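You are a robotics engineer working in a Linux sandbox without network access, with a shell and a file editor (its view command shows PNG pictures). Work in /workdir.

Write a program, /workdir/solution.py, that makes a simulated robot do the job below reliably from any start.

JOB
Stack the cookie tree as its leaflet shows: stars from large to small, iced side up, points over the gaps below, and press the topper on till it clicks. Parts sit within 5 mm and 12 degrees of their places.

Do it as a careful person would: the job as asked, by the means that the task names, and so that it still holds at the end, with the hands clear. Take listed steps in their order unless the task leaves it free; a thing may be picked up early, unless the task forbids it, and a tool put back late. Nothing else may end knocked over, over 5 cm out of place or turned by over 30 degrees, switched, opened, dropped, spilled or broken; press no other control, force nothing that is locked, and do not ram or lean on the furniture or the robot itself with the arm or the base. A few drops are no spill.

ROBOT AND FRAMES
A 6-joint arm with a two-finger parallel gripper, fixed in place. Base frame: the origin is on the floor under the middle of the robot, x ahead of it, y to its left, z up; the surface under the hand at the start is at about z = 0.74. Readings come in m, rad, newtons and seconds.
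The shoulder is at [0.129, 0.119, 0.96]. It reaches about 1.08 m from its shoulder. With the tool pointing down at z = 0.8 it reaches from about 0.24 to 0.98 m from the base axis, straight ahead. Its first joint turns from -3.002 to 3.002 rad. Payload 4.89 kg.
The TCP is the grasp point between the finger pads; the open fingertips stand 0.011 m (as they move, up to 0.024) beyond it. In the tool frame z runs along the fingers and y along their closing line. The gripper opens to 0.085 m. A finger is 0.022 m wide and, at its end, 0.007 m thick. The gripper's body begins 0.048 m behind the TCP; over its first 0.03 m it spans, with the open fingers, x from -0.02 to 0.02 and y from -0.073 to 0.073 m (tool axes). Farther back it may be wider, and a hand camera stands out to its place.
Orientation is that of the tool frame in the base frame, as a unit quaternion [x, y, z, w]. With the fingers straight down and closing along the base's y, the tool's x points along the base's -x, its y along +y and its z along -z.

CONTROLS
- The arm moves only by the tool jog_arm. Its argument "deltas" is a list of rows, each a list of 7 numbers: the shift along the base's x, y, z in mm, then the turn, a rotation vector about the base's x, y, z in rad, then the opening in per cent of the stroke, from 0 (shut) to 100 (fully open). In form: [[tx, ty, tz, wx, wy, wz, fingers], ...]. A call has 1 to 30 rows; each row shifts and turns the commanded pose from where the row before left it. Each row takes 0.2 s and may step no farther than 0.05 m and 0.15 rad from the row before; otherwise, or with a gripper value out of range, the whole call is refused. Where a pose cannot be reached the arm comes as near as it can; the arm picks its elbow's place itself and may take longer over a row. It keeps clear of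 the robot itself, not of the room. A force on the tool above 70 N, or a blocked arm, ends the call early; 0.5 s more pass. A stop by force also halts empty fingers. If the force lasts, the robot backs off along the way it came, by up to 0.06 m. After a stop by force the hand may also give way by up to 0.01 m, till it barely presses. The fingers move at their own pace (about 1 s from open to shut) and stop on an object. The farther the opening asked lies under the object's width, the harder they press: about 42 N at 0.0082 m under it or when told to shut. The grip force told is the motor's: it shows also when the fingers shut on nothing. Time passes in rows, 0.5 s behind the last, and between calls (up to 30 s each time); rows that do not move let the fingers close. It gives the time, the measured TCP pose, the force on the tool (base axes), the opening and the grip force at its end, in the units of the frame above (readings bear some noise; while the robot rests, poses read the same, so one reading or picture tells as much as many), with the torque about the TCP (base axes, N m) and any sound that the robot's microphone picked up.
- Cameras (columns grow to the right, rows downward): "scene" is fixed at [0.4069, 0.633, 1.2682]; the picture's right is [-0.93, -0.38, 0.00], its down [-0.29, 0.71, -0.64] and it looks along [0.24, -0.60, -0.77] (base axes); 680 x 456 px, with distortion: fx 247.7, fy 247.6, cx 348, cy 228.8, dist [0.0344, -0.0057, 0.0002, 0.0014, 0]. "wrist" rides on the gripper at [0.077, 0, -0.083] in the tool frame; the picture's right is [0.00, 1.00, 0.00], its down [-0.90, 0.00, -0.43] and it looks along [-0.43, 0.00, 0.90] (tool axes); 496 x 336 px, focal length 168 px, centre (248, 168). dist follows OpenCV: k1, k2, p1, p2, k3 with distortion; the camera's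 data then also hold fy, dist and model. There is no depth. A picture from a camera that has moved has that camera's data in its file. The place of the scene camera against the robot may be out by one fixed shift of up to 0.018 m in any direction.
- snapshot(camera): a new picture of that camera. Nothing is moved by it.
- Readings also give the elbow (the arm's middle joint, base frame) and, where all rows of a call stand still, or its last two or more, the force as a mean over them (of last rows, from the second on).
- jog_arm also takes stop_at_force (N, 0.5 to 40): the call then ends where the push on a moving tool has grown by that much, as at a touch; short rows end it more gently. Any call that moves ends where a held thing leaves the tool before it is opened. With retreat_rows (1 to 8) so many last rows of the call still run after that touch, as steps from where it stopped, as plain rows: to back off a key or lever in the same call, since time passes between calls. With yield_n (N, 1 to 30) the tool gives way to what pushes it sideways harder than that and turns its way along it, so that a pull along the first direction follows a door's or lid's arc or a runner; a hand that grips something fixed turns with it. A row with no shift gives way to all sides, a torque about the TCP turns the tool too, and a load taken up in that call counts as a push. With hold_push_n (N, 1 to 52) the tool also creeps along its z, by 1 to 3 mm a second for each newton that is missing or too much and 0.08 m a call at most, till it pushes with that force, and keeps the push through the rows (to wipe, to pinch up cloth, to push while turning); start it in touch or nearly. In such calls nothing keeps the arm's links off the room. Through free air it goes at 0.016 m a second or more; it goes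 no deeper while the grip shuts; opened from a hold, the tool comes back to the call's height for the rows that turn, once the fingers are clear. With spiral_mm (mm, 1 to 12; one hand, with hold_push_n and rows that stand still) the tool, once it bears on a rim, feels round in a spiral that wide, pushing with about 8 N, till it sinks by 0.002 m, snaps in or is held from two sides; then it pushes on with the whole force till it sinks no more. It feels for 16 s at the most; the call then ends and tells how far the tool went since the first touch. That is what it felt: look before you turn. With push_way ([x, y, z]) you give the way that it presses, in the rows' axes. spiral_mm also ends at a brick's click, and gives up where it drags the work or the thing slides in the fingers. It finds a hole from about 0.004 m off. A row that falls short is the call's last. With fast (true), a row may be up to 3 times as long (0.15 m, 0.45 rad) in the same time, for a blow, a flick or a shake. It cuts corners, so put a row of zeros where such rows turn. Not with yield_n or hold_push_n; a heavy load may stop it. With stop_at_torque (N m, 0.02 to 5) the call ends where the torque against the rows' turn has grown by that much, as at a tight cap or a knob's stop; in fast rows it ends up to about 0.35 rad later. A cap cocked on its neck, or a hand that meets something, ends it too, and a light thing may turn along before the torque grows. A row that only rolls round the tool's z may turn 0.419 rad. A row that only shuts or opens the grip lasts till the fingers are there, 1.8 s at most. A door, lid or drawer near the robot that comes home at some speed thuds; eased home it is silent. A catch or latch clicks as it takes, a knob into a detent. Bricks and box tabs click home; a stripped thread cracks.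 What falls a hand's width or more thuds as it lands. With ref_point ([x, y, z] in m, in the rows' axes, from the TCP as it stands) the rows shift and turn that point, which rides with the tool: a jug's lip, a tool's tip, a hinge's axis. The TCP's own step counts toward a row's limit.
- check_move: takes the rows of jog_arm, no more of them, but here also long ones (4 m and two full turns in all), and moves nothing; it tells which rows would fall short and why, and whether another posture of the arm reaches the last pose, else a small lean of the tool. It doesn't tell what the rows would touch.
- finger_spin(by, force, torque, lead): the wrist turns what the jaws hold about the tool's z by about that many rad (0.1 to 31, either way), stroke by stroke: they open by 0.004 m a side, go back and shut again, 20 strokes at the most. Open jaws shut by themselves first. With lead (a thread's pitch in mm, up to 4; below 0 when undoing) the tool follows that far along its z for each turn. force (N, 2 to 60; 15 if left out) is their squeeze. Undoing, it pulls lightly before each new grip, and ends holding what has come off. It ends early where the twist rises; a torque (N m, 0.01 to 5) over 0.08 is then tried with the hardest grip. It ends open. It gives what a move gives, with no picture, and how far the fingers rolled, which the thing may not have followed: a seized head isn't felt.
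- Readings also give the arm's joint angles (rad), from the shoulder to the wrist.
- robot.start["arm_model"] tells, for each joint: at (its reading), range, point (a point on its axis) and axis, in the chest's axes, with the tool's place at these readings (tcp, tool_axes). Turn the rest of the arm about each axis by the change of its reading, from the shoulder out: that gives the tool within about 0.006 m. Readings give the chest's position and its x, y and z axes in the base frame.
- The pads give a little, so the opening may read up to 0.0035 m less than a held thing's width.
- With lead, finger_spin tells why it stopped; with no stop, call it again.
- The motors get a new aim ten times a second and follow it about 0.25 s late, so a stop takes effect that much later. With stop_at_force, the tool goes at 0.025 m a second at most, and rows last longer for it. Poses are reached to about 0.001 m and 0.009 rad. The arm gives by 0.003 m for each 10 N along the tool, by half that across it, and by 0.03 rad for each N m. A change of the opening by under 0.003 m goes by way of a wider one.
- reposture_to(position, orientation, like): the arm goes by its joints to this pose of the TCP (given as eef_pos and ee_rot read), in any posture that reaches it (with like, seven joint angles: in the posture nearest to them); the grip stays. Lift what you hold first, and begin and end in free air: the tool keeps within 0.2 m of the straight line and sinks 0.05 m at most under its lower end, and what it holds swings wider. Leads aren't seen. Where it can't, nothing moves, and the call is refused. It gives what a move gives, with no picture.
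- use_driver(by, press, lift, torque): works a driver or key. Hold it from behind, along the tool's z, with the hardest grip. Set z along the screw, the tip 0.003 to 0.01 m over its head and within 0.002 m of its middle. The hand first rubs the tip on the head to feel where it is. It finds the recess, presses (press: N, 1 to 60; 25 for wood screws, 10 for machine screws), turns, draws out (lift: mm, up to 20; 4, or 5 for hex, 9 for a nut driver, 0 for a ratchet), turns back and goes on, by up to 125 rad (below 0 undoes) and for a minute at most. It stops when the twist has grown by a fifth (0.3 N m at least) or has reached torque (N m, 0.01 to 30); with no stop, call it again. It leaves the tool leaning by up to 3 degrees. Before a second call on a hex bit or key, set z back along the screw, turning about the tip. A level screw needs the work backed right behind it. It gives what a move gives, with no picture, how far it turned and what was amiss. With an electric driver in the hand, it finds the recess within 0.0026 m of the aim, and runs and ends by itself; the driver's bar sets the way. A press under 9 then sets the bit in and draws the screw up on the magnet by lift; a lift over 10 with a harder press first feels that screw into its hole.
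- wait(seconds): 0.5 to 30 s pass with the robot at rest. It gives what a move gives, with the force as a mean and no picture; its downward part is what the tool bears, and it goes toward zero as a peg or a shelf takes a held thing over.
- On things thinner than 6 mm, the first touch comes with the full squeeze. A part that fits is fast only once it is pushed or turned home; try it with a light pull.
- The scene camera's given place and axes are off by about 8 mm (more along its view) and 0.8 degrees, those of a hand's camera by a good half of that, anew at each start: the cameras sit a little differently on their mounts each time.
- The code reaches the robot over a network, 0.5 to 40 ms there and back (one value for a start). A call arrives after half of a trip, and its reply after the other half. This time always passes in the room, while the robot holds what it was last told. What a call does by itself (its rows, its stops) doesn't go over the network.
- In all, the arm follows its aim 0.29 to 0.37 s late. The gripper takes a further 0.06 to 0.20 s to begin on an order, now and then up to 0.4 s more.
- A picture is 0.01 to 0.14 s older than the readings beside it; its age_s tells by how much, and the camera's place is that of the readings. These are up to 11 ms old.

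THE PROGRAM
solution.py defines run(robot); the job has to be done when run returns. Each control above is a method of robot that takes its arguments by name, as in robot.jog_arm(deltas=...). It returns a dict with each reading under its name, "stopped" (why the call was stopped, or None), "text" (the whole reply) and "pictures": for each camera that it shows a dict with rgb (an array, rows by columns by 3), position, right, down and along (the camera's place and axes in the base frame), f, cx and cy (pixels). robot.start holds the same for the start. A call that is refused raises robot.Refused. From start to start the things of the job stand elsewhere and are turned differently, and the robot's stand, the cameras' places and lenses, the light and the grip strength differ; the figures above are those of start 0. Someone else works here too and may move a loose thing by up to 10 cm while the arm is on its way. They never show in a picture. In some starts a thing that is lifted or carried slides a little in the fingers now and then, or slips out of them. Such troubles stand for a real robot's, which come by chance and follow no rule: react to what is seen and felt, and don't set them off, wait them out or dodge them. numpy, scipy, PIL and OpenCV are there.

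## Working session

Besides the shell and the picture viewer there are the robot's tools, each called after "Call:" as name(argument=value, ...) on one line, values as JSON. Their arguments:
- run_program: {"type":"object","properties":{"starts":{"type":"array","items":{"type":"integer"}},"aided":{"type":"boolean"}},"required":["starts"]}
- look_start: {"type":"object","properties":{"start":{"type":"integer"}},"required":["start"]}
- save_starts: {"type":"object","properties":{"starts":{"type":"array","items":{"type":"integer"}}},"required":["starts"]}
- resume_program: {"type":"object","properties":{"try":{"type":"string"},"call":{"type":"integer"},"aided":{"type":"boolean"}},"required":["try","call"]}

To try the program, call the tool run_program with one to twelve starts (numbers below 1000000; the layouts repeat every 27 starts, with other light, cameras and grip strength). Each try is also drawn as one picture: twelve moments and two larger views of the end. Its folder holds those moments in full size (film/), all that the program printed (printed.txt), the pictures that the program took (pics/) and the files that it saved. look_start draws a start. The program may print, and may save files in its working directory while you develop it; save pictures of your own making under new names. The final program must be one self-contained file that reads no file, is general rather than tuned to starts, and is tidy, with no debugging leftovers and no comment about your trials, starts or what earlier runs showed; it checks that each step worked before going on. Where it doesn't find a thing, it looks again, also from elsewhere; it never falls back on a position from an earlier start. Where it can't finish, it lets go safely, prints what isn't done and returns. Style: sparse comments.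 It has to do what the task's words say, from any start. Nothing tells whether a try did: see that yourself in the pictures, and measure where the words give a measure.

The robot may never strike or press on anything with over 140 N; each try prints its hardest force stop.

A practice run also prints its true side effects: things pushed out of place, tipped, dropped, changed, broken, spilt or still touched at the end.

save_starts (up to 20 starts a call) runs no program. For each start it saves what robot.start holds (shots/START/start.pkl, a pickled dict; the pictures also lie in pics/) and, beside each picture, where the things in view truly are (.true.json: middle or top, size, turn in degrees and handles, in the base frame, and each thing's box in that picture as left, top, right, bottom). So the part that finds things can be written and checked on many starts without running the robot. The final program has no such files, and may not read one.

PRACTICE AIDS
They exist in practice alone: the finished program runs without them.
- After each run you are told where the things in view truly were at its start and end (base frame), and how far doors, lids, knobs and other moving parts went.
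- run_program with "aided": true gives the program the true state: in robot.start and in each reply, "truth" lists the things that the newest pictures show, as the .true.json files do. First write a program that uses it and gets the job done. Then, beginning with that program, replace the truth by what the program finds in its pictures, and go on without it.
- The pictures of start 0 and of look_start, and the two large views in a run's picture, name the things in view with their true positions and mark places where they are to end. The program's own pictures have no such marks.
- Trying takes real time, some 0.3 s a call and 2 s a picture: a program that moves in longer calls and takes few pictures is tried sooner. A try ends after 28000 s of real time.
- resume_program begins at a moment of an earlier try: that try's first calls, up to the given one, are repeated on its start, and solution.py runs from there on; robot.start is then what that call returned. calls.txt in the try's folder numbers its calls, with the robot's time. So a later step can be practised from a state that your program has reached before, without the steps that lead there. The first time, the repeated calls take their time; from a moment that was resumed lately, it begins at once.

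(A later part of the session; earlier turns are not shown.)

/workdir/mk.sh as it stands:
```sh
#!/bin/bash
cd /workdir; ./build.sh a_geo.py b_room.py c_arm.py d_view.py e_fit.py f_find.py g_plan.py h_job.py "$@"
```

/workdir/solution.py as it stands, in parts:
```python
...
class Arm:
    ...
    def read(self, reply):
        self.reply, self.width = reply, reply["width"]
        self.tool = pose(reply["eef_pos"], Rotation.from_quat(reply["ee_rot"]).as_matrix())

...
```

```bash
cd /workdir && cat src/h_job.py; cat src/x_log.py 2>/dev/null || cat x_log.py
```

```text
# ---------------------------------------------------------------- the table

class Bench:
    """Keeps track of what is where, by looking with the wrist camera."""

    def __init__(self, robot):
        self.robot, self.arm = robot, Arm(robot)
        self.eye = Eye(robot.start["pictures"]["wrist"], self.arm.tool)
        self.surface = np.full(GRID.shape[:2], TABLE, np.float32)
        self.ground = self.surface + 0.05
        self.leaflet = self.area = self.stand = self.held = None
        self.parts, self.tree, self.sightings = [], [], []

    def space(self, apart_from=None):
        return Space(self.ground, [part for part in self.parts + self.tree if part is not apart_from], self.stand)

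    def go(self, *goals, opening=None):
        """Go to the first of these poses to which there is a free way."""
        arm, space = self.arm, self.space()
        opening = arm.opening if opening is None else opening
        if opening < arm.opening:
            arm.grip(opening)
        arm.target = pose(arm.tool[:3, 3], arm.target[:3, :3])
        for goal in goals:
            way = space.route(arm.target, goal, arm.width, self.held)
            if way:
                arm.follow(way + [goal])
                if opening > arm.opening:
                    arm.grip(opening)
                return
        raise NoWay("there is no free way for the hand")

    def look(self):
        picture = self.robot.snapshot(camera="wrist")["pictures"]["wrist"]
        load = self.held and Thing(self.held.shape, self.arm.tool @ self.held.frame)
        return View(self.eye, picture, self.arm.width, load)

    def look_at(self, point, heading, tilt):
        """A picture from about this side with the fingertips over the point, in a list."""
        changes = itertools.product(range(-60, 61, 20), (-15, 0, 15, 30), (0, 0.03, 0.06, 0.1), (0, 0.04, 0.1))
        changes = sorted(changes, key=lambda c: abs(c[0]) + abs(c[1]) + 700 * c[2] + 900 * c[3])
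        goals = np.array([pose(point - back * level(heading + turn) + rise * UP, aim(heading + turn, tilt + lean))
                          for turn, lean, back, rise in changes])
        free = self.space().free(goals, self.arm.width if self.held else STROKE, self.held, 0.006, 0.006)
        try:
            self.go(*goals[free][:4], opening=None if self.held else STROKE)
        except NoWay:
            return []
        return [self.look()]

    def uncovered(self, views, height=TABLE):
        """The views without the rod and the tree, as far as it stands over this height."""
        over = [part for part in self.tree if part.middle[2] > height]
        return [view.without([self.stand, *over]) for view in views]

    def move_stand(self, frame):
        shift = frame[:3, 3] - (self.stand.frame[:3, 3] if self.stand else 0)
        self.stand = Thing(STAND, pose(frame[:3, 3]))
        for part in self.tree:
            part.frame = shifted(part.frame, shift)

    def find_stand(self):
        for x, y, heading in ((0.55, 0.15, 0), (0.5, -0.15, 0), (0.45, 0.4, 0), (0.7, 0.15, 30)):
            self.go(pose((x, y, 1.1), aim(heading, 0)), opening=None if self.held else STROKE)
            stand = find_stand([self.look().without([])], self.bare_stand())
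            if stand:
                return self.move_stand(stand.frame)
        raise GiveUp("the stand was not found")

    def bare_stand(self):
        return stand_shape(sum(part.shape.height for part in self.tree))

    def fit_stand(self, views):
        clear = [view.without(self.tree[1::2]) for view in views]
        return fit(Thing(self.bare_stand(), self.stand.frame), clear, FLAT)

    def confirm_stand(self, views):
        stand = self.fit_stand(views)
        if stand.match < 0.42:
            raise Setback("the stand is not where it was")
        self.move_stand(stand.frame)

    def calibrate_on_stand(self, views):
        top = self.stand.frame[:3, 3] + (ROD_TOP + 0.04) * UP
        for turn, tilt in ((-60, 25), (0, 35), (0, 0), (60, 20)):
            views += self.look_at(top - 0.02 * level(bearing(top) + turn), bearing(top) + turn, tilt)
        calibrate(self.eye, [(self.stand, views, FLAT)], (10, 8, 6, 4, 3, 2, 2, 1))
        edges, matches = equations(self.stand, views, 1)[2].T
        if matches[edges > 100].min(initial=1) < 0.2:
            self.eye.seat = np.eye(4)
            raise Setback("the stand was moved")

    def survey(self, shift=(0, 0), views=()):
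        """Look over the whole table and list the loose parts anew."""
        views = list(views)
        for ahead, aside, heading in ((-0.15, 0.36, 0), (0.11, 0.32, 35), (0.1, 0.08, 0), (0.11, -0.3, -30),
                                      (-0.15, -0.38, -20), (-0.17, -0.14, 0), (-0.17, 0.12, 0)):
            views += self.look_at(self.stand.frame[:3, 3] + [ahead + shift[0], aside + shift[1], 0.25], heading, 0)
        if not self.sightings:
            self.calibrate_on_stand(views)
            self.map_table(self.uncovered(views))
        clear = self.uncovered(views)
        self.parts = find_parts(clear, self.surface, self.area & ~around(self.stand.middle, 0.02), self.tree)
        if not self.sightings:
            self.sightings = [(copy.copy(self.stand), views, FLAT)]
            self.sightings += [(copy.copy(part), best_views(clear, part.middle, 6), FREE) for part in self.parts]
            calibrate(self.eye, self.sightings)
            self.move_stand(self.sightings[0][0].frame)
        self.find_fallen(views)
        self.mark_clutter(clear)

    def sort_out(self):
        """Keep no more parts of a shape than there can be; tells which shapes are missing."""
        missing, parts, self.parts = ORDER[len(self.tree) + bool(self.held):], ranked(self.parts), []
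        for part in parts:
            if part.shape in missing:
                missing.remove(part.shape)
                self.parts.append(part)
        return missing

    def find_fallen(self, views):
        """Look for the next part in odd places and poses, unless it was plainly seen."""
        missing, shape = self.sort_out(), ORDER[len(self.tree)]
        if shape is RING and RING in missing:
            stars = [part for part in self.tree[-1:] + self.parts if part.shape in STARS]
            supports = [(self.stand, TABLE + BASE_THICK)] + [(star, star.points[:, 2].max()) for star in stars]
            for support, top in supports:
                found = find_parts(self.uncovered(views, top), np.full_like(self.surface, top),
                                   around(support.middle, support.shape.radius + 0.005), self.parts + self.tree)
                self.parts += [part for part in found if part.shape is RING]
        elif not (shape is RING or self.held or any(p.shape is shape and p.match > 0.42 for p in self.parts)):
            known = [self.stand] + self.tree + [part for part in self.parts if part.shape is not shape]
            guesses = find_tumbled(shape, views, self.area, known)
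            nearest = best_views(self.uncovered(views, guesses[0].points[:, 2].min()), guesses[0].middle, 5)
            part = settle_on(guesses, nearest)
            if is_real(part, nearest):
                self.parts.append(part)
        self.sort_out()

    def map_table(self, views):
        self.surface = find_surface(views)
        self.leaflet = find_leaflet(views, self.stand)
        ahead, aside = (GRID - self.stand.frame[:2, 3]).transpose(2, 0, 1)
        self.area = (self.leaflet <= TABLE) & (GRID[..., 0] > 0.26) & (ahead < 0.45) & (np.abs(aside) < 0.62)

    def mark_clutter(self, views):
        """Whatever else is coloured counts as an obstacle, and so do the outskirts of the table."""
        rgb, _ = chart(views, TABLE + 0.006, self.area)
        known = Space(self.surface, self.parts, self.stand).under(GRID, 0.016) > TABLE
        clutter = opened((np.abs(warmth(rgb)) > 0.13) & self.area & ~known, np.ones((2, 2), np.uint8))
        outskirts = np.clip(1.2 * (np.abs(GRID[..., 1] - self.stand.frame[1, 3]) - 0.58), 0, 0.25)
        layers = [self.surface, self.leaflet, TABLE + 0.018 * clutter, TABLE + outskirts]
        self.ground = np.max(layers, axis=0).astype(np.float32)

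    def confirm(self, part, views):
        """Refine a part from close by and look for newcomers around it; tells if it is still there."""
        clear = self.uncovered(views, part.points[:, 2].min())
        guesses = [part]
        if part.shape is TOPPER:
            guesses += topper_guesses(np.append(part.middle[:2], part.points[:, 2].min()))
        seen = settle_on(guesses, clear)
        there = is_real(seen, clear, 0.05)
        if there:
            if len(views) > 1 and len(self.sightings) < 24 and seen.match > 0.55:
                self.sightings.append((seen, clear, FREE))
                calibrate(self.eye, self.sightings, (1, 1))
            part.shape, part.frame, part.match = seen.shape, seen.frame, seen.match
        else:
            self.parts.remove(part)
        near = self.area & around(part.middle, 0.11 if there else 0.2)
        for new in find_parts(self.uncovered(views), self.surface, near, self.parts + self.tree):
            self.parts = [old for old in self.parts if old.shape is RING or old.shape is not new.shape or old is part]
            self.parts.append(new)
        return there


# ---------------------------------------------------------------- the job

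GIVE = 1.2


def name_of(shape):
    return f"{2000 * shape.radius:.0f} mm star" if shape in STARS else shape.kind


class Builder(Bench):
    def __init__(self, robot):
        super().__init__(robot)
        self.grip = self.way_out = None
        self.failed_picks, self.tries = [], 0
        self.lost = True

    def seats(self, shape):
        """The frames in which the next part may sit on the tree."""
        height = BASE_THICK + sum(part.shape.height for part in self.tree)
        if shape is RING:
            yaws = range(0, 360, 15)
        elif shape is TOPPER:
            yaws = (0, 180)
        else:
            yaws = 90 + 30 * STARS.index(shape) + np.arange(0, 360, 60)
        return [pose(self.stand.frame[:3, 3] + height * UP, spin("z", yaw)) for yaw in yaws]

    def plan(self, part):
        """The best Pick for a part; a direct one can take it onto the rod."""
        space, seats, mounts = self.space(part), self.seats(part.shape), {}
        picks = pick_options(space, part, self.failed_picks)
        if part.shape is RING and lean_of(part.frame) > 60:
            other = part.flipped()
            others = pick_options(space, other, self.failed_picks)
            if others and (not picks or others[0].cost < picks[0].cost):
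                part.frame, picks = other.frame, [pick._replace(part=part) for pick in others]
        for pick in picks:
            key = pick.grip if part.shape is TOPPER else pick.grip.style
            if pick.grip.firm and key not in mounts:
                mounts[key] = mount_pose(space, seats, pick.grip) is not None
            if pick.grip.firm and mounts[key]:
                return pick._replace(direct=True)
        return picks[0]._replace(cost=picks[0].cost + 10) if picks else None

    def choose(self, shape):
        for shift in (None, (0, 0), (-0.06, 0.06), (0.04, -0.08)):
            if shift:
                self.survey(shift)
            picks = [pick for part in self.parts if part.shape is shape and (pick := self.plan(part))]
            if picks:
                return min(picks, key=lambda pick: pick.cost)
        raise GiveUp(f"no {name_of(shape)} was found within reach")

    def fetch(self, shape):
        """Pick up a part of this shape; tells if the grip will do for the rod."""
        pick = self.choose(shape)
        part = pick.part
        views = self.look_at(part.middle + (0.05 + shape.height / 2) * UP, other_side(pick.tool), 15)
        try:
            for _ in range(4):
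                hover = shifted(pick.tool, HOVER * UP)
                roomy = self.space().free(hover, STROKE, None, 0.004, 0.002)[0]
                self.go(hover, opening=STROKE if roomy else pick.opening)
                views.append(self.look())
                if not self.confirm(part, views[-3:]) or part.shape is not shape:
                    raise Setback(f"the {name_of(shape)} is not where it was")
                better = self.plan(part)
                if better is None:
                    raise Setback(f"there is no room to grip the {name_of(shape)}")
                step, pick = difference(pick.tool, better.tool), better
                if np.linalg.norm(step[:3]) < 0.008 and np.linalg.norm(step[3:]) < 0.3:
                    break
            self.go(shifted(pick.tool, HOVER * UP), opening=pick.opening)
            self.take(pick)
        except Setback:
            self.failed_picks.append(pick.tool)
            raise
        self.parts.remove(part)
        self.back_out()
        return pick.direct

    def take(self, pick):
        """Go straight down and close the fingers on the part."""
        arm, grip, shape = self.arm, pick.grip, pick.part.shape
        self.way_out = arm.target
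        stopped = arm.lower(arm.target[2, 3] - pick.tool[2, 3] - 0.004, 0.01, 6)
        if not stopped:
            arm.settle(shifted(pick.tool, 0.004 * UP))
            stopped = arm.lower(0.004, 0.002, 6)
        if stopped and arm.tool[2, 3] > pick.tool[2, 3] + 0.002:
            raise Setback("the fingers met something on the way down")
        arm.grip(grip.width - 0.009)
        if not -0.0045 < arm.width - grip.width < 0.003:
            arm.grip(max(arm.width + 0.005, pick.opening))
            raise Setback(f"the fingers missed the {name_of(shape)}")
        self.held, self.grip = Thing(shape, inverse(grip.tool)), grip
        self.held.frame[[0, 2], 3] = (inverse(arm.tool) @ pick.part.frame)[[0, 2], 3]

    def back_out(self):
        if self.way_out is not None:
            self.arm.follow([self.way_out], 0.02)
            self.way_out = None

    def let_go(self):
        self.arm.grip(self.grip.width + 0.012)
        self.held = None

    def lower_to(self, height, **options):
        """Lower the held part till its lowest point is at this height or on something; tells how far it is off."""
        def to_go():
            return carry(self.arm.tool @ self.held.frame, self.held.shape.points)[:, 2].min() - height

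        for short, step, force in ((0.006, 0.005, 6), (0, 0.002, 4)):
            if to_go() > short and self.arm.lower(to_go() - short, step, force, **options):
                break
        return to_go()

    def free_spots(self, radius):
        """Places on the table with room all round, the handiest first."""
        even = cv2.erode(self.surface, disc(radius + 0.012)) == self.surface
        empty = self.space().under(GRID, radius + 0.05) == self.surface
        usable = even & empty & self.area & ~around(self.stand.middle, 0.18)
        reach = np.linalg.norm(GRID - SHOULDER[:2], axis=2)
        cost = (np.linalg.norm(GRID - self.arm.tool[:2, 3], axis=2) + 2 * np.abs(reach - 0.58)
< truncated lines 303-306 >
...e(self):
        """Put the held part down upright, else leaning so that it topples upright, else upside down."""
        space, shape, grip = self.space(), self.held.shape, self.grip
        foot = pose((shape.points @ level(grip.heading)).max() * level(grip.heading), spin("z", grip.heading))
        ways = [(np.eye(4), foot @ pose(rotation=spin("y", lean)) @ inverse(foot)) for lean in (0, 25, 45, 55, 63)]
        ways = ways + [(flip(shape.height),) * 2] if shape in STARS else ways[:1]
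        rise = max(0, 0.001 - grip.low)
        for (resting, leaning), spot in itertools.product(ways, self.free_spots(shape.radius)):
            frames = np.array([pose(spot, spin("z", yaw)) for yaw in range(0, 360, 15)])
            tools = pose((rise + 0.002) * UP) @ frames @ leaning @ inverse(self.held.frame)
            free = tools[:, 2, 2] < -0.22
            free[free] = space.free(tools[free], grip.width + 0.012, margin=0.006)
            free[free] = space.free(pose(HOVER * UP) @ tools[free], self.arm.width, self.held, 0.01, 0.005)
            if free.any():
                best = np.where(free, awkwardness(tools), 9).argmin()
                self.go(shifted(tools[best], HOVER * UP))
                self.way_out = self.arm.target
                self.lower_to(spot[2] + rise)
                self.let_go()
                self.parts.append(Thing(shape, frames[best] @ resting))
                return self.back_out()
        raise GiveUp(f"there is no free spot for the {name_of(shape)}")

    def check_load(self, view):
        """Find out how far the part has sunk or hinged in the fingers."""
        load, pivot = view.load, self.grip.pivot

        def moved(six):
            return load.frame @ pivot @ twist(six) @ inverse(pivot)

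        slack, hinges = (HINGED, (0, 0.14, -0.14, -0.3)) if load.shape in STARS else (SINKING, (0,))
        guesses = [(0, 0, 0, 0, hinge, 0) for hinge in hinges] + [(0, 0, -0.005, 0, 0, 0)]
        seen = ranked(fit(Thing(load.shape, moved(six)), [view], slack, pivot=pivot) for six in guesses)[0]
        if seen.match < 0.25:
            raise Setback(f"the {name_of(load.shape)} has shifted in the fingers")
        change = difference(load.frame @ pivot, seen.frame @ pivot) * [0, 0, 1, 0, slack is HINGED, 1]
        self.held.frame = inverse(self.arm.tool) @ moved(change)

    def mount(self):
        """Carry the held part over the rod and down to its seat."""
        arm, shape = self.arm, self.held.shape
        seat = mount_pose(self.space(), self.seats(shape), self.grip)
        if seat is None:
            raise Setback("there is no room for the hand at the tree")

        def tool_at(height):
            return pose(self.stand.frame[:3, 3] + height * UP, seat[:3, :3]) @ inverse(self.held.frame)

        self.go(tool_at(ROD_TOP + 0.025))
        view = self.look()
        stand = self.fit_stand([view])
        if self.tries or stand.match < 0.45 or apart(stand.frame, self.stand.frame) > 0.002:
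            over_rod = self.stand.frame[:3, 3] + (ROD_TOP + 0.05 + shape.height / 2) * UP
            self.lost = True
            self.confirm_stand([view] + self.look_at(over_rod, other_side(arm.tool), 20))
            self.lost = False
            self.go(tool_at(ROD_TOP + 0.025))
            view = self.look()
        self.check_load(view)
        self.way_out = tool_at(ROD_TOP + 0.025)
        arm.follow([tool_at(ROD_TOP + 0.006)], 0.01)
        arm.settle(tool_at(ROD_TOP + 0.006))
        if shape is TOPPER:
            self.press(seat[2, 3])
        else:
            self.thread(seat)
            if self.lower_to(seat[2, 3] - 0.0005, yield_n=GIVE) > 0.005:
                self.lost = True
                raise Setback(f"the {name_of(shape)} did not reach its seat")
        self.leave_rod()

    def thread(self, seat):
        """Get the part over the tip of the rod. A star that misses it hinges up without much force."""
        arm, shape = self.arm, self.held.shape
        barred = arm.lower(0.022, 0.001, 4, yield_n=GIVE)
        if shape in STARS and not barred:
            self.check_load(self.look())
        part = arm.tool @ self.held.frame
        if barred or part[2, 3] > TABLE + ROD_TOP - 0.009:
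            raise Setback(f"the {name_of(shape)} did not go onto the rod")
        if lean_of(part) > 4:
            arm.follow([pose(part[:3, 3], seat[:3, :3]) @ inverse(self.held.frame)])

    def press(self, height):
        arm = self.arm
        arm.clicked = False
        for force in (4, 4, 4, 8, 14, 20):
            to_go = (arm.tool @ self.held.frame)[2, 3] - height
            if force > 4 and to_go > 0.006:
                break
            arm.lower(to_go + 0.001 + force / 3000, 0.001, force, yield_n=GIVE)
            if arm.clicked:
                return
        raise Setback("the topper did not click")

    def leave_rod(self):
        self.let_go()
        self.way_out = shifted(self.arm.target, 0.02 * UP - 0.04 * self.arm.target[:3, 2])
        self.back_out()

    def find_on_rod(self, shape, views):
        """The next part as these views show it in its seat, or None."""
        seat = self.seats(shape)[0]
        yaws = {RING: [0], TOPPER: range(0, 180, 30)}.get(shape, range(0, 60, 10))
        rises = (0, 0.006) if shape is TOPPER else (0,)
        part = ranked(fit(Thing(shape, seat @ pose(rise * UP, spin("z", yaw))), views, ON_ROD)
                      for yaw in yaws for rise in rises)[0]
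        near = np.linalg.norm((part.frame - seat)[:3, 3]) < 0.005 + rises[-1]
        return part if near and part.match > 0.33 else None

    def look_at_seat(self, shape):
        seat = self.seats(shape)[0][:3, 3]
        headings = bearing(seat) + np.array([-30, 30])
        return [view for heading in headings
                for view in self.look_at(seat - 0.05 * level(heading) + 0.07 * UP, heading, 20)]

    def accept(self, shape, views):
        """Count the next part as done if it is seen in its seat, after putting it right if need be."""
        part = self.find_on_rod(shape, views)
        if part is None:
            return False
        seat = min(self.seats(shape), key=lambda seat: np.linalg.norm(seat - part.frame))
        turn = wrap(yaw_of(seat) - yaw_of(part.frame))
        if shape is TOPPER and not self.arm.clicked:
            self.take_on_rod(shape, [pose((*seat[:2, 3], part.frame[2, 3]), spin("z", yaw_of(part.frame)))])
            self.press(seat[2, 3])
        elif shape in STARS and abs(turn) > 5:
            frames = [seat @ pose(0.0005 * UP, spin("z", angle)) for angle in np.linspace(-turn, 0, 10)]
            self.take_on_rod(shape, frames)
            self.arm.send(np.array(frames) @ inverse(self.held.frame))
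        else:
            self.tree.append(Thing(shape, seat))
            self.failed_picks, self.tries = [], 0
            return True
        self.leave_rod()
        raise Setback(f"the {name_of(shape)} had to be put right")

    def take_on_rod(self, shape, frames):
        """Grip a part that sits on the rod in the first of these frames, with room to reach the last."""
        space, first = self.space(), frames[0]
        grips = [grip for grip in GRIPS[shape] if grip.firm]
        for grip in sorted(grips, key=lambda grip: grip.cost + awkwardness([first @ grip.tool])[0]):
            if all(mount_pose(space, [frame], grip) is not None for frame in (first, frames[-1])):
                pick = Pick(0, Thing(shape, first), grip, first @ grip.tool, min(grip.width + 0.012, STROKE), True)
                self.go(shifted(pick.tool, (TABLE + ROD_TOP + 0.03 - first[2, 3]) * UP), opening=pick.opening)
                return self.take(pick)
        raise GiveUp(f"the {name_of(shape)} could not be put right on the rod")

    def take_stock(self):
        """Get to a known state with empty fingers, whatever happened before."""
        if self.held and not self.arm.holding():
            self.held, self.lost = None, True
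        self.back_out()
        if self.lost:
            self.find_stand()
            shape, views = ORDER[len(self.tree)], []
            if self.sightings and not self.held:
                views = self.look_at_seat(shape)
                self.confirm_stand(views)
            if not (views and self.accept(shape, views)):
                self.survey(views=views)
            self.lost = False
        if self.held:
            self.set_aside()

    def add(self, shape):
        if self.fetch(shape):
            self.mount()
            self.lost = True
            self.lost = not self.accept(shape, [self.look()])

    def build(self):
        while len(self.tree) < len(ORDER):
            if self.tries == 10:
                raise GiveUp(f"the {name_of(ORDER[len(self.tree)])} could not be put on")
            done = len(self.tree)
            try:
                self.take_stock()
                if len(self.tree) == done:
                    self.add(ORDER[done])
            except Setback as why:
                print(f"Trying again: {why}.")
            self.tries += len(self.tree) == done

    def withdraw(self):
        """Put down what is still held and take the hand away."""
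        def empty_hand():
            if self.held:
                self.set_aside()

        def rise():
            self.go(pose(self.arm.tool[:3, 3] * [0.85, 1, 0] + 1.1 * UP, aim(bearing(self.arm.tool[:3, 3]), 0)))

        for step in (self.back_out, empty_hand, rise):
            with contextlib.suppress(Setback, GiveUp, self.robot.Refused):
                step()


def run(robot):
    builder = Builder(robot)
    try:
        builder.build()
    except (GiveUp, robot.Refused) as why:
        left = ", ".join(name_of(shape) for shape in ORDER[len(builder.tree):])
        print(f"Not done: {why}. Not on the tree: {left}.")
    builder.withdraw()


import pickle, time, traceback
LOG=[]; PICS=[]
_run=run
class Spy:
    def __init__(s,r): s.r=r; s.start=r.start; s.Refused=r.Refused; s.n=0; s.t=0; s.truth=None
    def jog_arm(s,**k):
        o=s.r.jog_arm(**k); s.n+=1; s.t=o['time_s']; s.last=o
        known=('time_s','eef_pos','ee_rot','contact_force','mean force','ft_torque','width','finger_force','joint angles','elbow','joints allow','chest')
        extra=[l.replace('the force on the tool changed by as much as was asked','touch').split('; the commanded')[0] for l in o['text'].split('\n') if not l.startswith(known)]
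        LOG.append((s.n,k,{a:b for a,b in o.items() if a!='pictures'}))
        if extra or o['stopped']: print('   [%d] %s F%s w%.4f z%.4f'%(s.n,extra,o['contact_force'],o['width'],o['eef_pos'][2]))
        return o
    def snapshot(s,**k):
        o=s.r.snapshot(**k); s.n+=1; s.truth=o.get('truth')
        p=dict(o['pictures'][k['camera']]); p['rgb']=cv2.imencode('.png',p['rgb'])[1]
        PICS.append(dict(n=s.n,pic=p,truth=s.truth,reply={a:b for a,b in getattr(s,'last',s.start).items() if a not in('pictures','truth','arm_model')},stage=list(STAGE),
            seat=B[0].eye.seat,held=B[0].held and (name_of(B[0].held.shape),B[0].held.frame),stand=B[0].stand and B[0].stand.frame,level=len(B[0].tree)))
        return o
    def __getattr__(s,a): return getattr(s.r,a)
STAGE=[]; B=[]; SPY=[]
def desc(t): return '%s(%.3f,%.3f,%.4f l%.0f q%.2f)'%(name_of(t.shape).replace(' mm star','s').replace('ring','r'),*t.frame[:3,3],lean_of(t.frame),t.match)
def hook(cls,name,after=None,before=None):
    f=getattr(cls,name)
    def g(self,*a,**k):
        STAGE.append(name)
        try:
            if before: before(self,*a,**k)
            r=f(self,*a,**k)
            if after: after(self,r,*a,**k)
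            return r
        finally: STAGE.pop()
    setattr(cls,name,g)
OUT=[]
def print(*a): OUT.append(' '.join(map(str,a)))
def P(*a): print('[%d %.0fs]'%(SPY[0].n,SPY[0].t),*a)
_init=Bench.__init__
def init(self,robot): B.append(self); _init(self,robot)
Bench.__init__=init
hook(Bench,'survey',lambda s,r,*a,**k:P('survey',len(s.parts),' '.join(desc(t) for t in sorted(s.parts,key=lambda t:t.shape is not ORDER[len(s.tree)])),'seat',(difference(np.eye(4),s.eye.seat)*1000).round(1)))
FIRST={}
def keep(s,r,*a,**k):
    if not FIRST: FIRST.update(parts=[(name_of(t.shape),t.frame.copy()) for t in s.parts],stand=s.stand.frame.copy(),ground=s.ground.copy(),surface=s.surface.copy(),area=s.area.copy(),leaflet=s.leaflet.copy(),tool=s.arm.tool.copy())
hook(Bench,'survey',keep)
hook(Builder,'fetch',lambda s,r,sh:P('  fetched',r,'style','%d %.0f %.0f'%(s.grip.style[0],s.grip.style[1]*1000,s.grip.style[2]*1000),'ang',tool_angles(s.arm.tool).round(),'w %.4f'%s.arm.width,'off',((s.held.frame-inverse(s.grip.tool))[:3,3]*1000).round(1)))
hook(Builder,'take',None,lambda s,p:P('  take',desc(p.part)))
hook(Builder,'add',None,lambda s,sh:P('ADD',len(s.tree),name_of(sh)))
hook(Builder,'set_aside',lambda s,r:P('  aside',desc(s.parts[-1])))
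hook(Builder,'mount')
hook(Builder,'thread'); hook(Builder,'press'); hook(Builder,'take_stock')
FITS=[]
_fit0=fit
def fit(*a,**k):
    r=_fit0(*a,**k); FITS.append(r); del FITS[:-12]; return r
def loadinfo(s,r,v):
    d=difference(v.load.frame@s.grip.pivot,s.arm.tool@s.held.frame@s.grip.pivot)
    P('  load q%.2f'%max(t.match for t in FITS[-(5 if s.held.shape in STARS else 2):]),'up %.1f hinge %.1f yaw %.1f'%(d[2]*1e3,-np.degrees(d[4]),np.degrees(d[5])))
hook(Builder,'check_load',loadinfo)
hook(Builder,'let_go',None,lambda s:P('  let go at',desc(Thing(s.held.shape,s.arm.tool@s.held.frame)),'F',s.arm.reply['contact_force'],'ang',tool_angles(s.arm.tool).round()))
def insp(s,r,sh,vs):
    t=ranked(FITS[-(1 if sh is RING else 12 if sh is TOPPER else 6):])[0]; q=t.match
    P('  inspect',r is not None,len(vs),desc(t),'q%.2f'%q,'dyaw %.1f'%wrap(yaw_of(t.frame)-yaw_of(s.seats(sh)[0]),60),'dz %.1f'%(1000*(t.frame[2,3]-s.seats(sh)[0][2,3])))
hook(Builder,'find_on_rod',insp)
hook(Builder,'take_on_rod',None,lambda s,t,a:P('  TURN'))
hook(Bench,'fit_stand',lambda s,r,v:P('  stand',len(v),'q%.2f'%r.match,((r.frame-s.stand.frame)[:2,3]*1e3).round(1)))
STATES={}
def state(s):
    th=lambda t:t and (ORDER.index(t.shape),t.frame.copy())
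    STATES[SPY[0].n]=dict(tree=[th(t) for t in s.tree],parts=[th(t) for t in s.parts],stand=s.stand and s.stand.frame.copy(),held=th(s.held),grip=s.held and GRIPS[s.held.shape].index(s.grip),
        way_out=s.way_out,target=s.arm.target,opening=s.arm.opening,lost=s.lost,tries=s.tries,seat=s.eye.seat.copy())
hook(Builder,'take_stock',None,state)
_fit=fit
def run(robot):
    spy=Spy(robot); SPY.append(spy)
    try: _run(spy)
    except Exception: print(traceback.format_exc())
    P('END',len(B[0].tree),'cpu %.0f'%time.process_time())
    pickle.dump(dict(states=STATES,first=FIRST,log=LOG,pics=PICS,eye=(B[0].eye.gain,B[0].eye.offset,B[0].eye.seat),ground=B[0].ground,surface=B[0].surface),open('D.pkl','wb'))
    open('log.txt','w').write('\n'.join(OUT)+'\n')
    __import__('builtins').print('\n'.join([l[:200] for l in OUT if l.startswith(('Try','Not','Trace')) or 'TURN' in l][-8:]+OUT[-1:]))
```

```bash
cd /workdir && sed -n 298,310p src/h_job.py; cat dev/dry.py; cat dry.sh; cat dev/common.py; cat dev/calls.py
```

```text
        even = cv2.erode(self.surface, disc(radius + 0.012)) == self.surface
        empty = self.space().under(GRID, radius + 0.05) == self.surface
        usable = even & empty & self.area & ~around(self.stand.middle, 0.18)
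        reach = np.linalg.norm(GRID - SHOULDER[:2], axis=2)
        cost = (np.linalg.norm(GRID - self.arm.tool[:2, 3], axis=2) + 2 * np.abs(reach - 0.58)
                + 0.2 * (self.surface == TABLE))
        return [(*GRID[cell], self.surface[cell]) for cell in peaks(np.where(usable, -cost, -9), -5, 0.04, 30)]

    def set_aside(self):
        """Put the held part down upright, else leaning so that it topples upright, else upside down."""
        space, shape, grip = self.space(), self.held.shape, self.grip
        foot = pose((shape.points @ level(grip.heading)).max() * level(grip.heading), spin("z", grip.heading))
        ways = [(np.eye(4), foot @ pose(rotation=spin("y", lean)) @ inverse(foot)) for lean in (0, 25, 45, 55, 63)]
from common import *
mods('a','b','c','d','e','f','g','h'); G=globals()
class Fake:
    Refused=ValueError
    def __init__(s,tool):
        s.tool=tool; s.block=0; s.w=STROKE; s.t=0; s.n=0; s.start=s.reply()
    def reply(s): return dict(eef_pos=s.tool[:3,3].copy(),ee_rot=Rotation.from_matrix(s.tool[:3,:3]).as_quat(),width=s.w,heard='snap' if s.block==PLATE_THICK and s.tool[2,3]<.995 else '',finger_force=20,stopped=None,contact_force=[0,0,0],time_s=s.t)
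    def jog_arm(s,deltas,**k):
        assert len(deltas)<=30
        for r in deltas:
            assert np.linalg.norm(r[:3])<=50 and np.linalg.norm(r[3:6])<=.15,r
            s.tool=pose(s.tool[:3,3]+np.array(r[:3])/1000,Rotation.from_rotvec(r[3:6]).as_matrix()@s.tool[:3,:3]); s.w=max(r[6]/100*STROKE,s.block)
        s.t+=.2*len(deltas)+.5; s.n+=1
        return s.reply()
class Dry(Builder):
    def look(s): return None
    def confirm(s,part,views): s.nviews.append(len(views)); return True
    def confirm_stand(s,views): s.nviews.append(len(views)); return True
    def survey(s,*a): s.note.append('SURVEY')
    def find_stand(s): pass
    def find_on_rod(s,shape,v): return Thing(shape,s.seats(shape)[0])
    def fit_stand(s,v): return s.stand,1
    def slid(s,*a): return False
    def check_load(s,v): return 1
    def take(s,pick):
        part,grip,tool=pick.part,pick.grip,pick.tool
        s.robot.block=grip.width; s.note.append('%s:%d/%d'%(name_of(part.shape).split()[0][:3],grip.style[0],grip.style[2]*1000)+('' if abs(h:=tool_angles(tool)[0]-bearing(tool[:3,3]))<70 else '<%d>'%h)); super().take(pick)
    def let_go(s): s.robot.block=0; super().let_go()
    def set_aside(s,*a,**k): s.note.append('ASIDE'); super().set_aside(*a,**k)
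class Eye:
    def __init__(s,*a): pass
def make(n):
    F=pickle.load(open(f'/workdir/surveys/{n}.pkl','rb'))['first']
    if os.path.exists(f'/workdir/surveys/new{n}.pkl'):
        N=pickle.load(open(f'/workdir/surveys/new{n}.pkl','rb')); parts=[Thing({'ring':RING,'topper':TOPPER}.get(k) or STARS[int(round((.057-r)/.005))],f) for k,r,f in N['parts']]
        leaf,area=N['leaflet'],N['area']; old=F['ground'].copy(); old[(F['leaflet']>TABLE)|(leaf>TABLE)]=TABLE
        known=Space(F['surface'],parts).under(GRID,.02)>F['surface']+.004; old[known]=TABLE
        ground=np.max([old,leaf,F['surface']],0)
    else:
        parts=[Thing([s for s in ORDER if name_of(s)==k][0],f) for k,f in F['parts']]; leaf,area,ground=F['leaflet'],F['area'],F['ground']
    r=Fake(F['tool']); r.start['pictures']={'wrist':None}
    b=Dry(r); b.note=[]; b.nviews=[]; b.surface,b.ground,b.area,b.leaflet,b.parts,b.stand=F['surface'],ground,area,leaf,parts,Thing(STAND,F['stand'])
    return b
if __name__=='__main__':
    import builtins
    for n in map(int,sys.argv[1:]):
        b=make(n); t=time.process_time()
        def print(*a): b.note.append('['+' '.join(map(str,a)).replace('Trying again: ','')+']')
        b.sightings=[]
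        try: b.build(); b.withdraw()
        except (GiveUp,Setback) as e: b.note.append('GIVEUP '+str(e))
        odd=[x for x in b.note if not(':' in x and '<' not in x and x.endswith('/1') and x[0]!='[')]
        builtins.print(n,len(b.tree),'t%.0f cpu%.0f'%(b.robot.t,time.process_time()-t),'single',b.nviews.count(1),' '.join(odd)[:330],flush=True)
cd /workdir; export OMP_NUM_THREADS=1
python3 dev/dry.py 0 1 2 3 4 6 7 8 9 10 11 12 $X1 > /tmp/a.txt 2>&1 & python3 dev/dry.py 15 16 17 18 19 20 21 22 23 24 25 26 $X2 > /tmp/b.txt 2>&1; wait; cat /tmp/a.txt /tmp/b.txt
import sys,pickle,time
sys.path.insert(0,'/workdir/dev'); sys.path.insert(0,'/workdir')
from sheet import *
import glob,os
def mods(*names):
    g=sys._getframe(1).f_globals
    for n in names:
        f=glob.glob(f'/workdir/src/{n}_*.py')[0]
        exec(compile(open(f).read(),f,'exec'),g)
np.set_printoptions(precision=4,suppress=True,linewidth=160)
def u8(a): return np.clip(np.nan_to_num(a)*255,0,255).astype(np.uint8)
def overlay(G,thing,view,size=70,scale=4,draw=True):
    u,v=view.project(thing.middle[None])[0]
    u0,v0=int(u)-size//2,int(v)-size//2
    im=cv2.copyMakeBorder(u8(view.rgb),300,300,300,300,cv2.BORDER_CONSTANT)
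    u0=int(np.clip(u0,-300,496+300-size)); v0=int(np.clip(v0,-300,336+300-size))
    im=cv2.resize(im[v0+300:v0+300+size,u0+300:u0+300+size],None,fx=scale,fy=scale,interpolation=cv2.INTER_CUBIC)
    if draw:
        pts,n,k=G['edges_of'](thing,view)
        for p,kk in zip(view.project(G['carry'](thing.frame,pts)),k):
            q=(p-[u0,v0]+.5)*scale-.5
            cv2.circle(im,(int(round(q[0])),int(round(q[1]))),1,[(0,255,0),(255,0,255),(0,255,255),(255,0,0)][kk],-1)
    return im
def true_thing(G,t):
    n=t['name']
    sh={'tree stand':G['STAND'],'fondant ring':G['RING'],'sugar topper':G['TOPPER']}.get(n)
    if n=='star cookie': sh=G['STARS'][int(round((.114-t['size'][0])/.01))]
    if sh is None: return None
    return G['Thing'](sh,G['pose'](np.array(t['centre'])-[0,0,sh.height/2],G['spin']('z',t['yaw'])))
def toolof(G,r): return G['pose'](r['eef_pos'],G['Rotation'].from_quat(r['ee_rot']).as_matrix())
def load(G,path):
    D=pickle.load(open(path,'rb'))
    eye=G['Eye'].__new__(G['Eye']); eye.gain,eye.offset,eye.seat=D['eye']
    for p in D['pics']:
        pic=dict(p['pic']); pic['rgb']=cv2.imdecode(pic['rgb'],cv2.IMREAD_COLOR); p['pic']=pic
        p['view']=G['View'](eye,pic,p['reply']['width'])
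    return D,eye
from common import *
mods('a'); G=globals()
D=pickle.load(open(sys.argv[1]+'/D.pkl','rb'))
for rng in sys.argv[2:]:
    a,b=map(int,rng.split('-'))
    for n,k,o in D['log']:
        if a<=n<=b: print(n,len(k['deltas']),np.sum([r[:3] for r in k['deltas']],0).round(1),'g%.1f'%(k['deltas'][-1][6]*.853),{x:y for x,y in k.items() if x!='deltas'} or '',(np.array(o['eef_pos'])*1000).round(1),'F',o['contact_force'],'T',o['ft_torque'],'w%.1f'%(o['width']*1000),'ff',o['finger_force'],(o['stopped'] or '')[:18])
    print()
```

```bash
cd /workdir && ./mk.sh x_log.py && python -c "import ast;ast.parse(open('solution.py').read())"; ls runs; cat build.sh
```

```text
003_start0
004_start0
005_start0
006_start0
007_start0
008_start0
008_start15
008_start22
008_start4
009_start0
010_start0
011_start0
012_start0
012_start1
012_start2
012_start3
012_start4
012_start5
012_start6
012_start7
012_start8
013_start10
013_start11
013_start12
013_start13
013_start14
013_start15
013_start16
013_start17
013_start9
014_start18
014_start19
014_start20
014_start21
014_start22
014_start23
014_start24
014_start25
014_start26
015_start0
015_start5
016_start5
017_start5
018_start5
019_start16
019_start23
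019_start4
019_start9
#!/bin/bash
cd /workdir; cat "${@/#/src/}" > solution.py; python3 -m py_compile solution.py
```

```bash
cd /workdir && sed -i 's/    def fit_stand(s,v): return s.stand,1/    def fit_stand(s,v): return Thing(STAND,s.stand.frame,1)/; s/    def survey(s,\*a): s.note.append/    def survey(s,*a,**k): s.note.append/' dev/dry.py && timeout 560 bash dry.sh
```

```text
0 17 t566 cpu12 single 0 SURVEY top:0/19
1 17 t570 cpu14 single 0 SURVEY rin:0/3 top:0/19
2 17 t563 cpu13 single 0 SURVEY 84:20/1<76> top:-12/19
3 17 t566 cpu13 single 0 SURVEY 84:20/1<-77> rin:20/1<84> top:0/19
4 17 t600 cpu12 single 0 SURVEY ASIDE top:0/19
6 17 t576 cpu12 single 0 SURVEY top:0/19
7 17 t579 cpu12 single 0 SURVEY 74:20/1<-99> rin:0/3 top:0/19<-79>
8 17 t570 cpu12 single 0 SURVEY rin:20/1<-128> top:0/19<-78>
9 17 t571 cpu12 single 0 SURVEY top:0/19
10 17 t567 cpu13 single 0 SURVEY rin:0/3 top:0/19<81>
11 17 t556 cpu13 single 0 SURVEY top:0/19<84>
12 17 t568 cpu12 single 0 SURVEY rin:20/1<81> rin:0/3 top:0/19
15 17 t573 cpu13 single 0 SURVEY 44:20/1<72> top:0/19
16 17 t570 cpu13 single 0 SURVEY rin:27/1<78> rin:27/1<-82> top:0/19<81>
17 17 t564 cpu13 single 0 SURVEY 94:20/1<70> 84:27/1<-88> top:0/19
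18 17 t576 cpu14 single 0 SURVEY rin:20/1<97> top:0/19
19 17 t564 cpu12 single 0 SURVEY top:0/19
20 17 t575 cpu13 single 0 SURVEY rin:34/1<85> top:0/19
21 17 t572 cpu12 single 0 SURVEY rin:27/1<80> rin:27/1<108> rin:20/3 top:0/19
22 17 t580 cpu14 single 0 SURVEY rin:20/1<110> top:0/19
23 17 t609 cpu13 single 0 SURVEY rin:20/1<100> top:52/1<91> ASIDE top:0/19
24 17 t562 cpu13 single 0 SURVEY rin:20/1<113> top:0/19<76>
25 17 t564 cpu12 single 0 SURVEY top:0/19
26 17 t564 cpu13 single 0 SURVEY rin:27/3 44:20/3 top:0/19
```

Call:
run_program(starts=[4,9,16,0], aided=true)

```text
start 4: the program ran to its end; ended at 938 s after 511 calls; force stops 0; side effects: none; picture: runs/020_start4/film.png
truly, at the start (base frame, m): tree stand middle [0.7, 0.19, 0.849], turned -90.0 degrees; fondant ring middle [0.629, 0.569, 0.753], turned -37.0 degrees; star cookie middle [0.884, 0.566, 0.754], turned 101.0 degrees; fondant ring middle [0.491, 0.318, 0.745], turned 77.0 degrees; star cookie middle [0.886, -0.157, 0.754], turned -134.0 degrees; fondant ring middle [0.537, 0.263, 0.745], turned -169.0 degrees; star cookie middle [0.858, 0.066, 0.754], turned 8.0 degrees; fondant ring middle [0.59, 0.239, 0.745], turned -41.0 degrees; star cookie middle [0.737, 0.399, 0.754], turned -50.0 degrees; fondant ring middle [0.554, -0.159, 0.745], turned 122.0 degrees; star cookie middle [0.725, -0.14, 0.754], turned 9.0 degrees; fondant ring middle [0.485, -0.151, 0.745], turned -31.0 degrees; star cookie middle [0.566, 0.147, 0.746], turned 76.0 degrees; fondant ring middle [0.854, 0.216, 0.745], turned -118.0 degrees; star cookie middle [0.873, 0.366, 0.754], turned 16.0 degrees; fondant ring middle [0.632, -0.197, 0.75], turned -170.0 degrees
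truly, at the end (base frame, m): tree stand middle [0.7, 0.19, 0.849], turned -90.0 degrees; star cookie middle [0.7, 0.189, 0.779], turned 91.0 degrees; star cookie middle [0.7, 0.189, 0.802], turned -119.0 degrees; star cookie middle [0.7, 0.189, 0.824], turned 30.0 degrees; star cookie middle [0.7, 0.189, 0.847], turned -60.0 degrees; star cookie middle [0.7, 0.189, 0.87], turned 30.0 degrees; star cookie middle [0.701, 0.189, 0.893], turned 61.0 degrees; star cookie middle [0.7, 0.189, 0.916], turned -30.0 degrees; star cookie middle [0.699, 0.189, 0.939], turned 120.0 degrees; sugar topper middle [0.558, -0.039, 0.749], turned -98.0 degrees
Trying again: there is no room to grip the topper.
Trying again: there is no free way for the hand.
Trying again: there is no free way for the hand.
Trying again: there is no free way for the hand.
Trying again: there is no free way for the hand.
Trying again: the fingers missed the topper.
Trying again: there is no room to grip the topper.
Not done: the topper could not be put on. Not on the tree: topper.
[511 938s] END 16 cpu 51

start 9: the program ran to its end; ended at 994 s after 543 calls; force stops 0; side effects: none; picture: runs/020_start9/film.png
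truly, at the start (base frame, m): tree stand middle [0.65, 0.09, 0.849], turned -90.0 degrees; fondant ring middle [0.597, 0.308, 0.753], turned -29.0 degrees; star cookie middle [0.815, 0.416, 0.754], turned 141.0 degrees; fondant ring middle [0.405, 0.23, 0.745], turned 140.0 degrees; star cookie middle [0.489, -0.157, 0.746], turned 124.0 degrees; fondant ring middle [0.654, 0.318, 0.753], turned 36.0 degrees; star cookie middle [0.793, -0.001, 0.754], turned 172.0 degrees; fondant ring middle [0.503, 0.068, 0.745], turned 3.0 degrees; star cookie middle [0.8, 0.2, 0.754], turned 132.0 degrees; fondant ring middle [0.543, 0.156, 0.745], turned 158.0 degrees; star cookie middle [0.421, 0.087, 0.746], turned 119.0 degrees; fondant ring middle [0.687, -0.064, 0.753], turned -99.0 degrees; star cookie middle [0.533, 0.265, 0.751], turned 89.0 degrees; fondant ring middle [0.778, -0.281, 0.751], turned -137.0 degrees; star cookie middle [0.686, 0.461, 0.753], turned 49.0 degrees; fondant ring middle [0.715, -0.282, 0.751], turned -71.0 degrees
truly, at the end (base frame, m): tree stand middle [0.65, 0.09, 0.849], turned -90.0 degrees; star cookie middle [0.65, 0.09, 0.779], turned 150.0 degrees; star cookie middle [0.65, 0.091, 0.802], turned -180.0 degrees; star cookie middle [0.651, 0.09, 0.824], turned 150.0 degrees; star cookie middle [0.65, 0.09, 0.847], turned -180.0 degrees; star cookie middle [0.649, 0.09, 0.87], turned 150.0 degrees; star cookie middle [0.649, 0.089, 0.893], turned 56.0 degrees; fondant ring middle [0.651, 0.09, 0.904], turned -73.0 degrees; star cookie middle [0.651, 0.09, 0.916], turned 29.0 degrees; fondant ring middle [0.65, 0.09, 0.927], turned 83.0 degrees; star cookie middle [0.65, 0.09, 0.939], turned -120.0 degrees; sugar topper middle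 [0.65, 0.09, 0.97], turned 90.0 degrees; pastry board middle [0.702, 0.321, 0.744], turned -90.0 degrees
Trying again: the ring is not where it was.
Trying again: stopped in row 11: the held thing left the tool.
Trying again: the ring is not where it was.
Trying again: stopped in row 12: the held thing left the tool.
Trying again: the stand is not where it was.
[543 994s] END 17 cpu 51

start 16: the program ran to its end; ended at 848 s after 459 calls; force stops 0; side effects: none; picture: runs/020_start16/film.png
truly, at the start (base frame, m): tree stand middle [0.557, 0.082, 0.849], turned -88.0 degrees; fondant ring middle [0.623, 0.394, 0.753], turned 95.0 degrees; star cookie middle [0.783, 0.458, 0.754], turned 85.0 degrees; fondant ring middle [0.673, 0.296, 0.753], turned 20.0 degrees; star cookie middle [0.767, -0.281, 0.754], turned 156.0 degrees; fondant ring middle [0.688, 0.11, 0.745], turned -91.0 degrees; star cookie middle [0.73, -0.085, 0.754], turned -37.0 degrees; fondant ring middle [0.513, 0.268, 0.753], turned -178.0 degrees; star cookie middle [0.757, 0.283, 0.754], turned -79.0 degrees; fondant ring middle [0.516, 0.193, 0.75], turned 160.0 degrees; star cookie middle [0.402, -0.086, 0.746], turned -156.0 degrees; fondant ring middle [0.603, -0.177, 0.753], turned 55.0 degrees; star cookie middle [0.409, 0.35, 0.746], turned -66.0 degrees; fondant ring middle [0.568, -0.343, 0.745], turned -164.0 degrees; star cookie middle [0.674, 0.521, 0.746], turned 92.0 degrees; fondant ring middle [0.396, 0.073, 0.745], turned 96.0 degrees
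truly, at the end (base frame, m): tree stand middle [0.557, 0.082, 0.849], turned -88.0 degrees; star cookie middle [0.557, 0.082, 0.779], turned 30.0 degrees; star cookie middle [0.557, 0.083, 0.802], turned -180.0 degrees; fondant ring middle [0.556, 0.082, 0.927], turned -152.0 degrees; star cookie middle [0.557, 0.083, 0.824], turned -30.0 degrees; star cookie middle [0.557, 0.082, 0.847], turned -60.0 degrees; star cookie middle [0.556, 0.082, 0.87], turned -91.0 degrees; star cookie middle [0.557, 0.082, 0.893], turned -121.0 degrees; star cookie middle [0.557, 0.082, 0.916], turned 30.0 degrees; star cookie middle [0.556, 0.082, 0.939], turned 60.0 degrees; sugar topper middle [0.557, 0.082, 0.97], turned 90.0 degrees
Trying again: the ring is not where it was.
[459 848s] END 17 cpu 39

start 0: the program ran to its end; ended at 941 s after 514 calls; force stops 0; side effects: none; picture: runs/020_start0/film.png
truly, at the start (base frame, m): tree stand middle [0.688, 0.242, 0.849], turned 73.0 degrees; fondant ring middle [0.538, 0.403, 0.745], turned -68.0 degrees; star cookie middle [0.89, 0.529, 0.754], turned -176.0 degrees; fondant ring middle [0.82, 0.215, 0.745], turned -80.0 degrees; star cookie middle [0.915, -0.162, 0.754], turned -141.0 degrees; fondant ring middle [0.664, 0.678, 0.745], turned -15.0 degrees; star cookie middle [0.892, 0.108, 0.752], turned -18.0 degrees; fondant ring middle [0.664, 0.618, 0.753], turned 112.0 degrees; star cookie middle [0.884, 0.412, 0.754], turned -14.0 degrees; fondant ring middle [0.586, 0.44, 0.745], turned 71.0 degrees; star cookie middle [0.784, -0.124, 0.754], turned 8.0 degrees; fondant ring middle [0.767, -0.046, 0.753], turned 57.0 degrees; star cookie middle [0.563, 0.529, 0.746], turned 22.0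 degrees; fondant ring middle [0.612, -0.05, 0.745], turned 66.0 degrees; star cookie middle [0.731, 0.685, 0.746], turned 17.0 degrees; fondant ring middle [0.587, -0.14, 0.745], turned 144.0 degrees
truly, at the end (base frame, m): tree stand middle [0.688, 0.242, 0.849], turned 73.0 degrees; star cookie middle [0.688, 0.242, 0.779], turned -150.0 degrees; fondant ring middle [0.688, 0.242, 0.927], turned -108.0 degrees; star cookie middle [0.687, 0.243, 0.802], turned -124.0 degrees; star cookie middle [0.689, 0.242, 0.824], turned 90.0 degrees; star cookie middle [0.689, 0.242, 0.847], turned -60.0 degrees; star cookie middle [0.688, 0.242, 0.87], turned 30.0 degrees; star cookie middle [0.688, 0.243, 0.893], turned 0.0 degrees; star cookie middle [0.688, 0.242, 0.916], turned -29.0 degrees; star cookie middle [0.688, 0.242, 0.939], turned -60.0 degrees; sugar topper middle [0.688, 0.242, 0.97], turned 90.0 degrees
Trying again: stopped in row 13: the held thing left the tool.
Trying again: the stand is not where it was.
[514 940s] END 17 cpu 58
```

```bash
cd /workdir; grep -n "ADD 16" runs/020_start4/log.txt | head -1; awk '/ADD 16/{f=1} f' runs/020_start4/log.txt | cut -c1-260; head -3 runs/020_start4/log.txt | cut -c1-900
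```

```text
124:[416 748s] ADD 16 topper
[416 748s] ADD 16 topper
Trying again: there is no room to grip the topper.
[421 757s] ADD 16 topper
[435 782s] survey 1 topper(0.579,-0.039,0.7541 l99 q0.59) seat [ 0.2  1.4  2.1 -0.9  3.3 -5.6]
[445 815s]   take topper(0.579,-0.040,0.7547 l101 q0.60)
Trying again: the fingers missed the topper.
[450 822s] ADD 16 topper
[457 837s]   take topper(0.579,-0.040,0.7543 l100 q0.68)
Trying again: the fingers missed the topper.
[466 848s] ADD 16 topper
Trying again: there is no room to grip the topper.
[471 858s] ADD 16 topper
[485 883s] survey 1 topper(0.579,-0.039,0.7538 l96 q0.63) seat [ 0.2  1.4  2.1 -0.9  3.3 -5.6]
Trying again: there is no free way for the hand.
[487 892s] ADD 16 topper
Trying again: there is no free way for the hand.
[489 895s] ADD 16 topper
Trying again: there is no free way for the hand.
[491 898s] ADD 16 topper
Trying again: there is no free way for the hand.
[493 900s] ADD 16 topper
[499 915s]   take topper(0.579,-0.042,0.7546 l101 q0.64)
Trying again: the fingers missed the topper.
[505 923s] ADD 16 topper
Trying again: there is no room to grip the topper.
Not done: the topper could not be put on. Not on the tree: topper.
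[511 938s] END 16 cpu 51
[24 40s] survey 17 r(0.491,0.317,0.7409 l1 q0.89) r(0.590,0.239,0.7406 l5 q0.88) r(0.629,0.568,0.7493 l1 q0.88) r(0.484,-0.152,0.7411 l2 q0.86) r(0.537,0.262,0.7409 l2 q0.85) r(0.554,-0.160,0.7410 l1 q0.85) r(0.854,0.215,0.7410 l1 q0.84) r(0.632,-0.195,0.7469 l29 q0.78) 84s(0.737,0.399,0.7485 l1 q0.80) 74s(0.725,-0.141,0.7496 l0 q0.78) 94s(0.858,0.065,0.7499 l1 q0.75) 54s(0.873,0.365,0.7493 l0 q0.74) 104s(0.886,-0.158,0.7487 l1 q0.69) 114s(0.884,0.565,0.7487 l0 q0.68) 64s(0.566,0.146,0.7412 l2 q0.61) topper(0.579,-0.039,0.7558 l101 q0.58) 44s(0.697,-0.276,0.7404 l6 q0.56) seat [ 0.   1.9  2.1  0.1  3.6 -5.5]
[24 40s] ADD 0 ring
[30 61s]   take r(0.629,0.568,0.7483 l0 q0.87)
```

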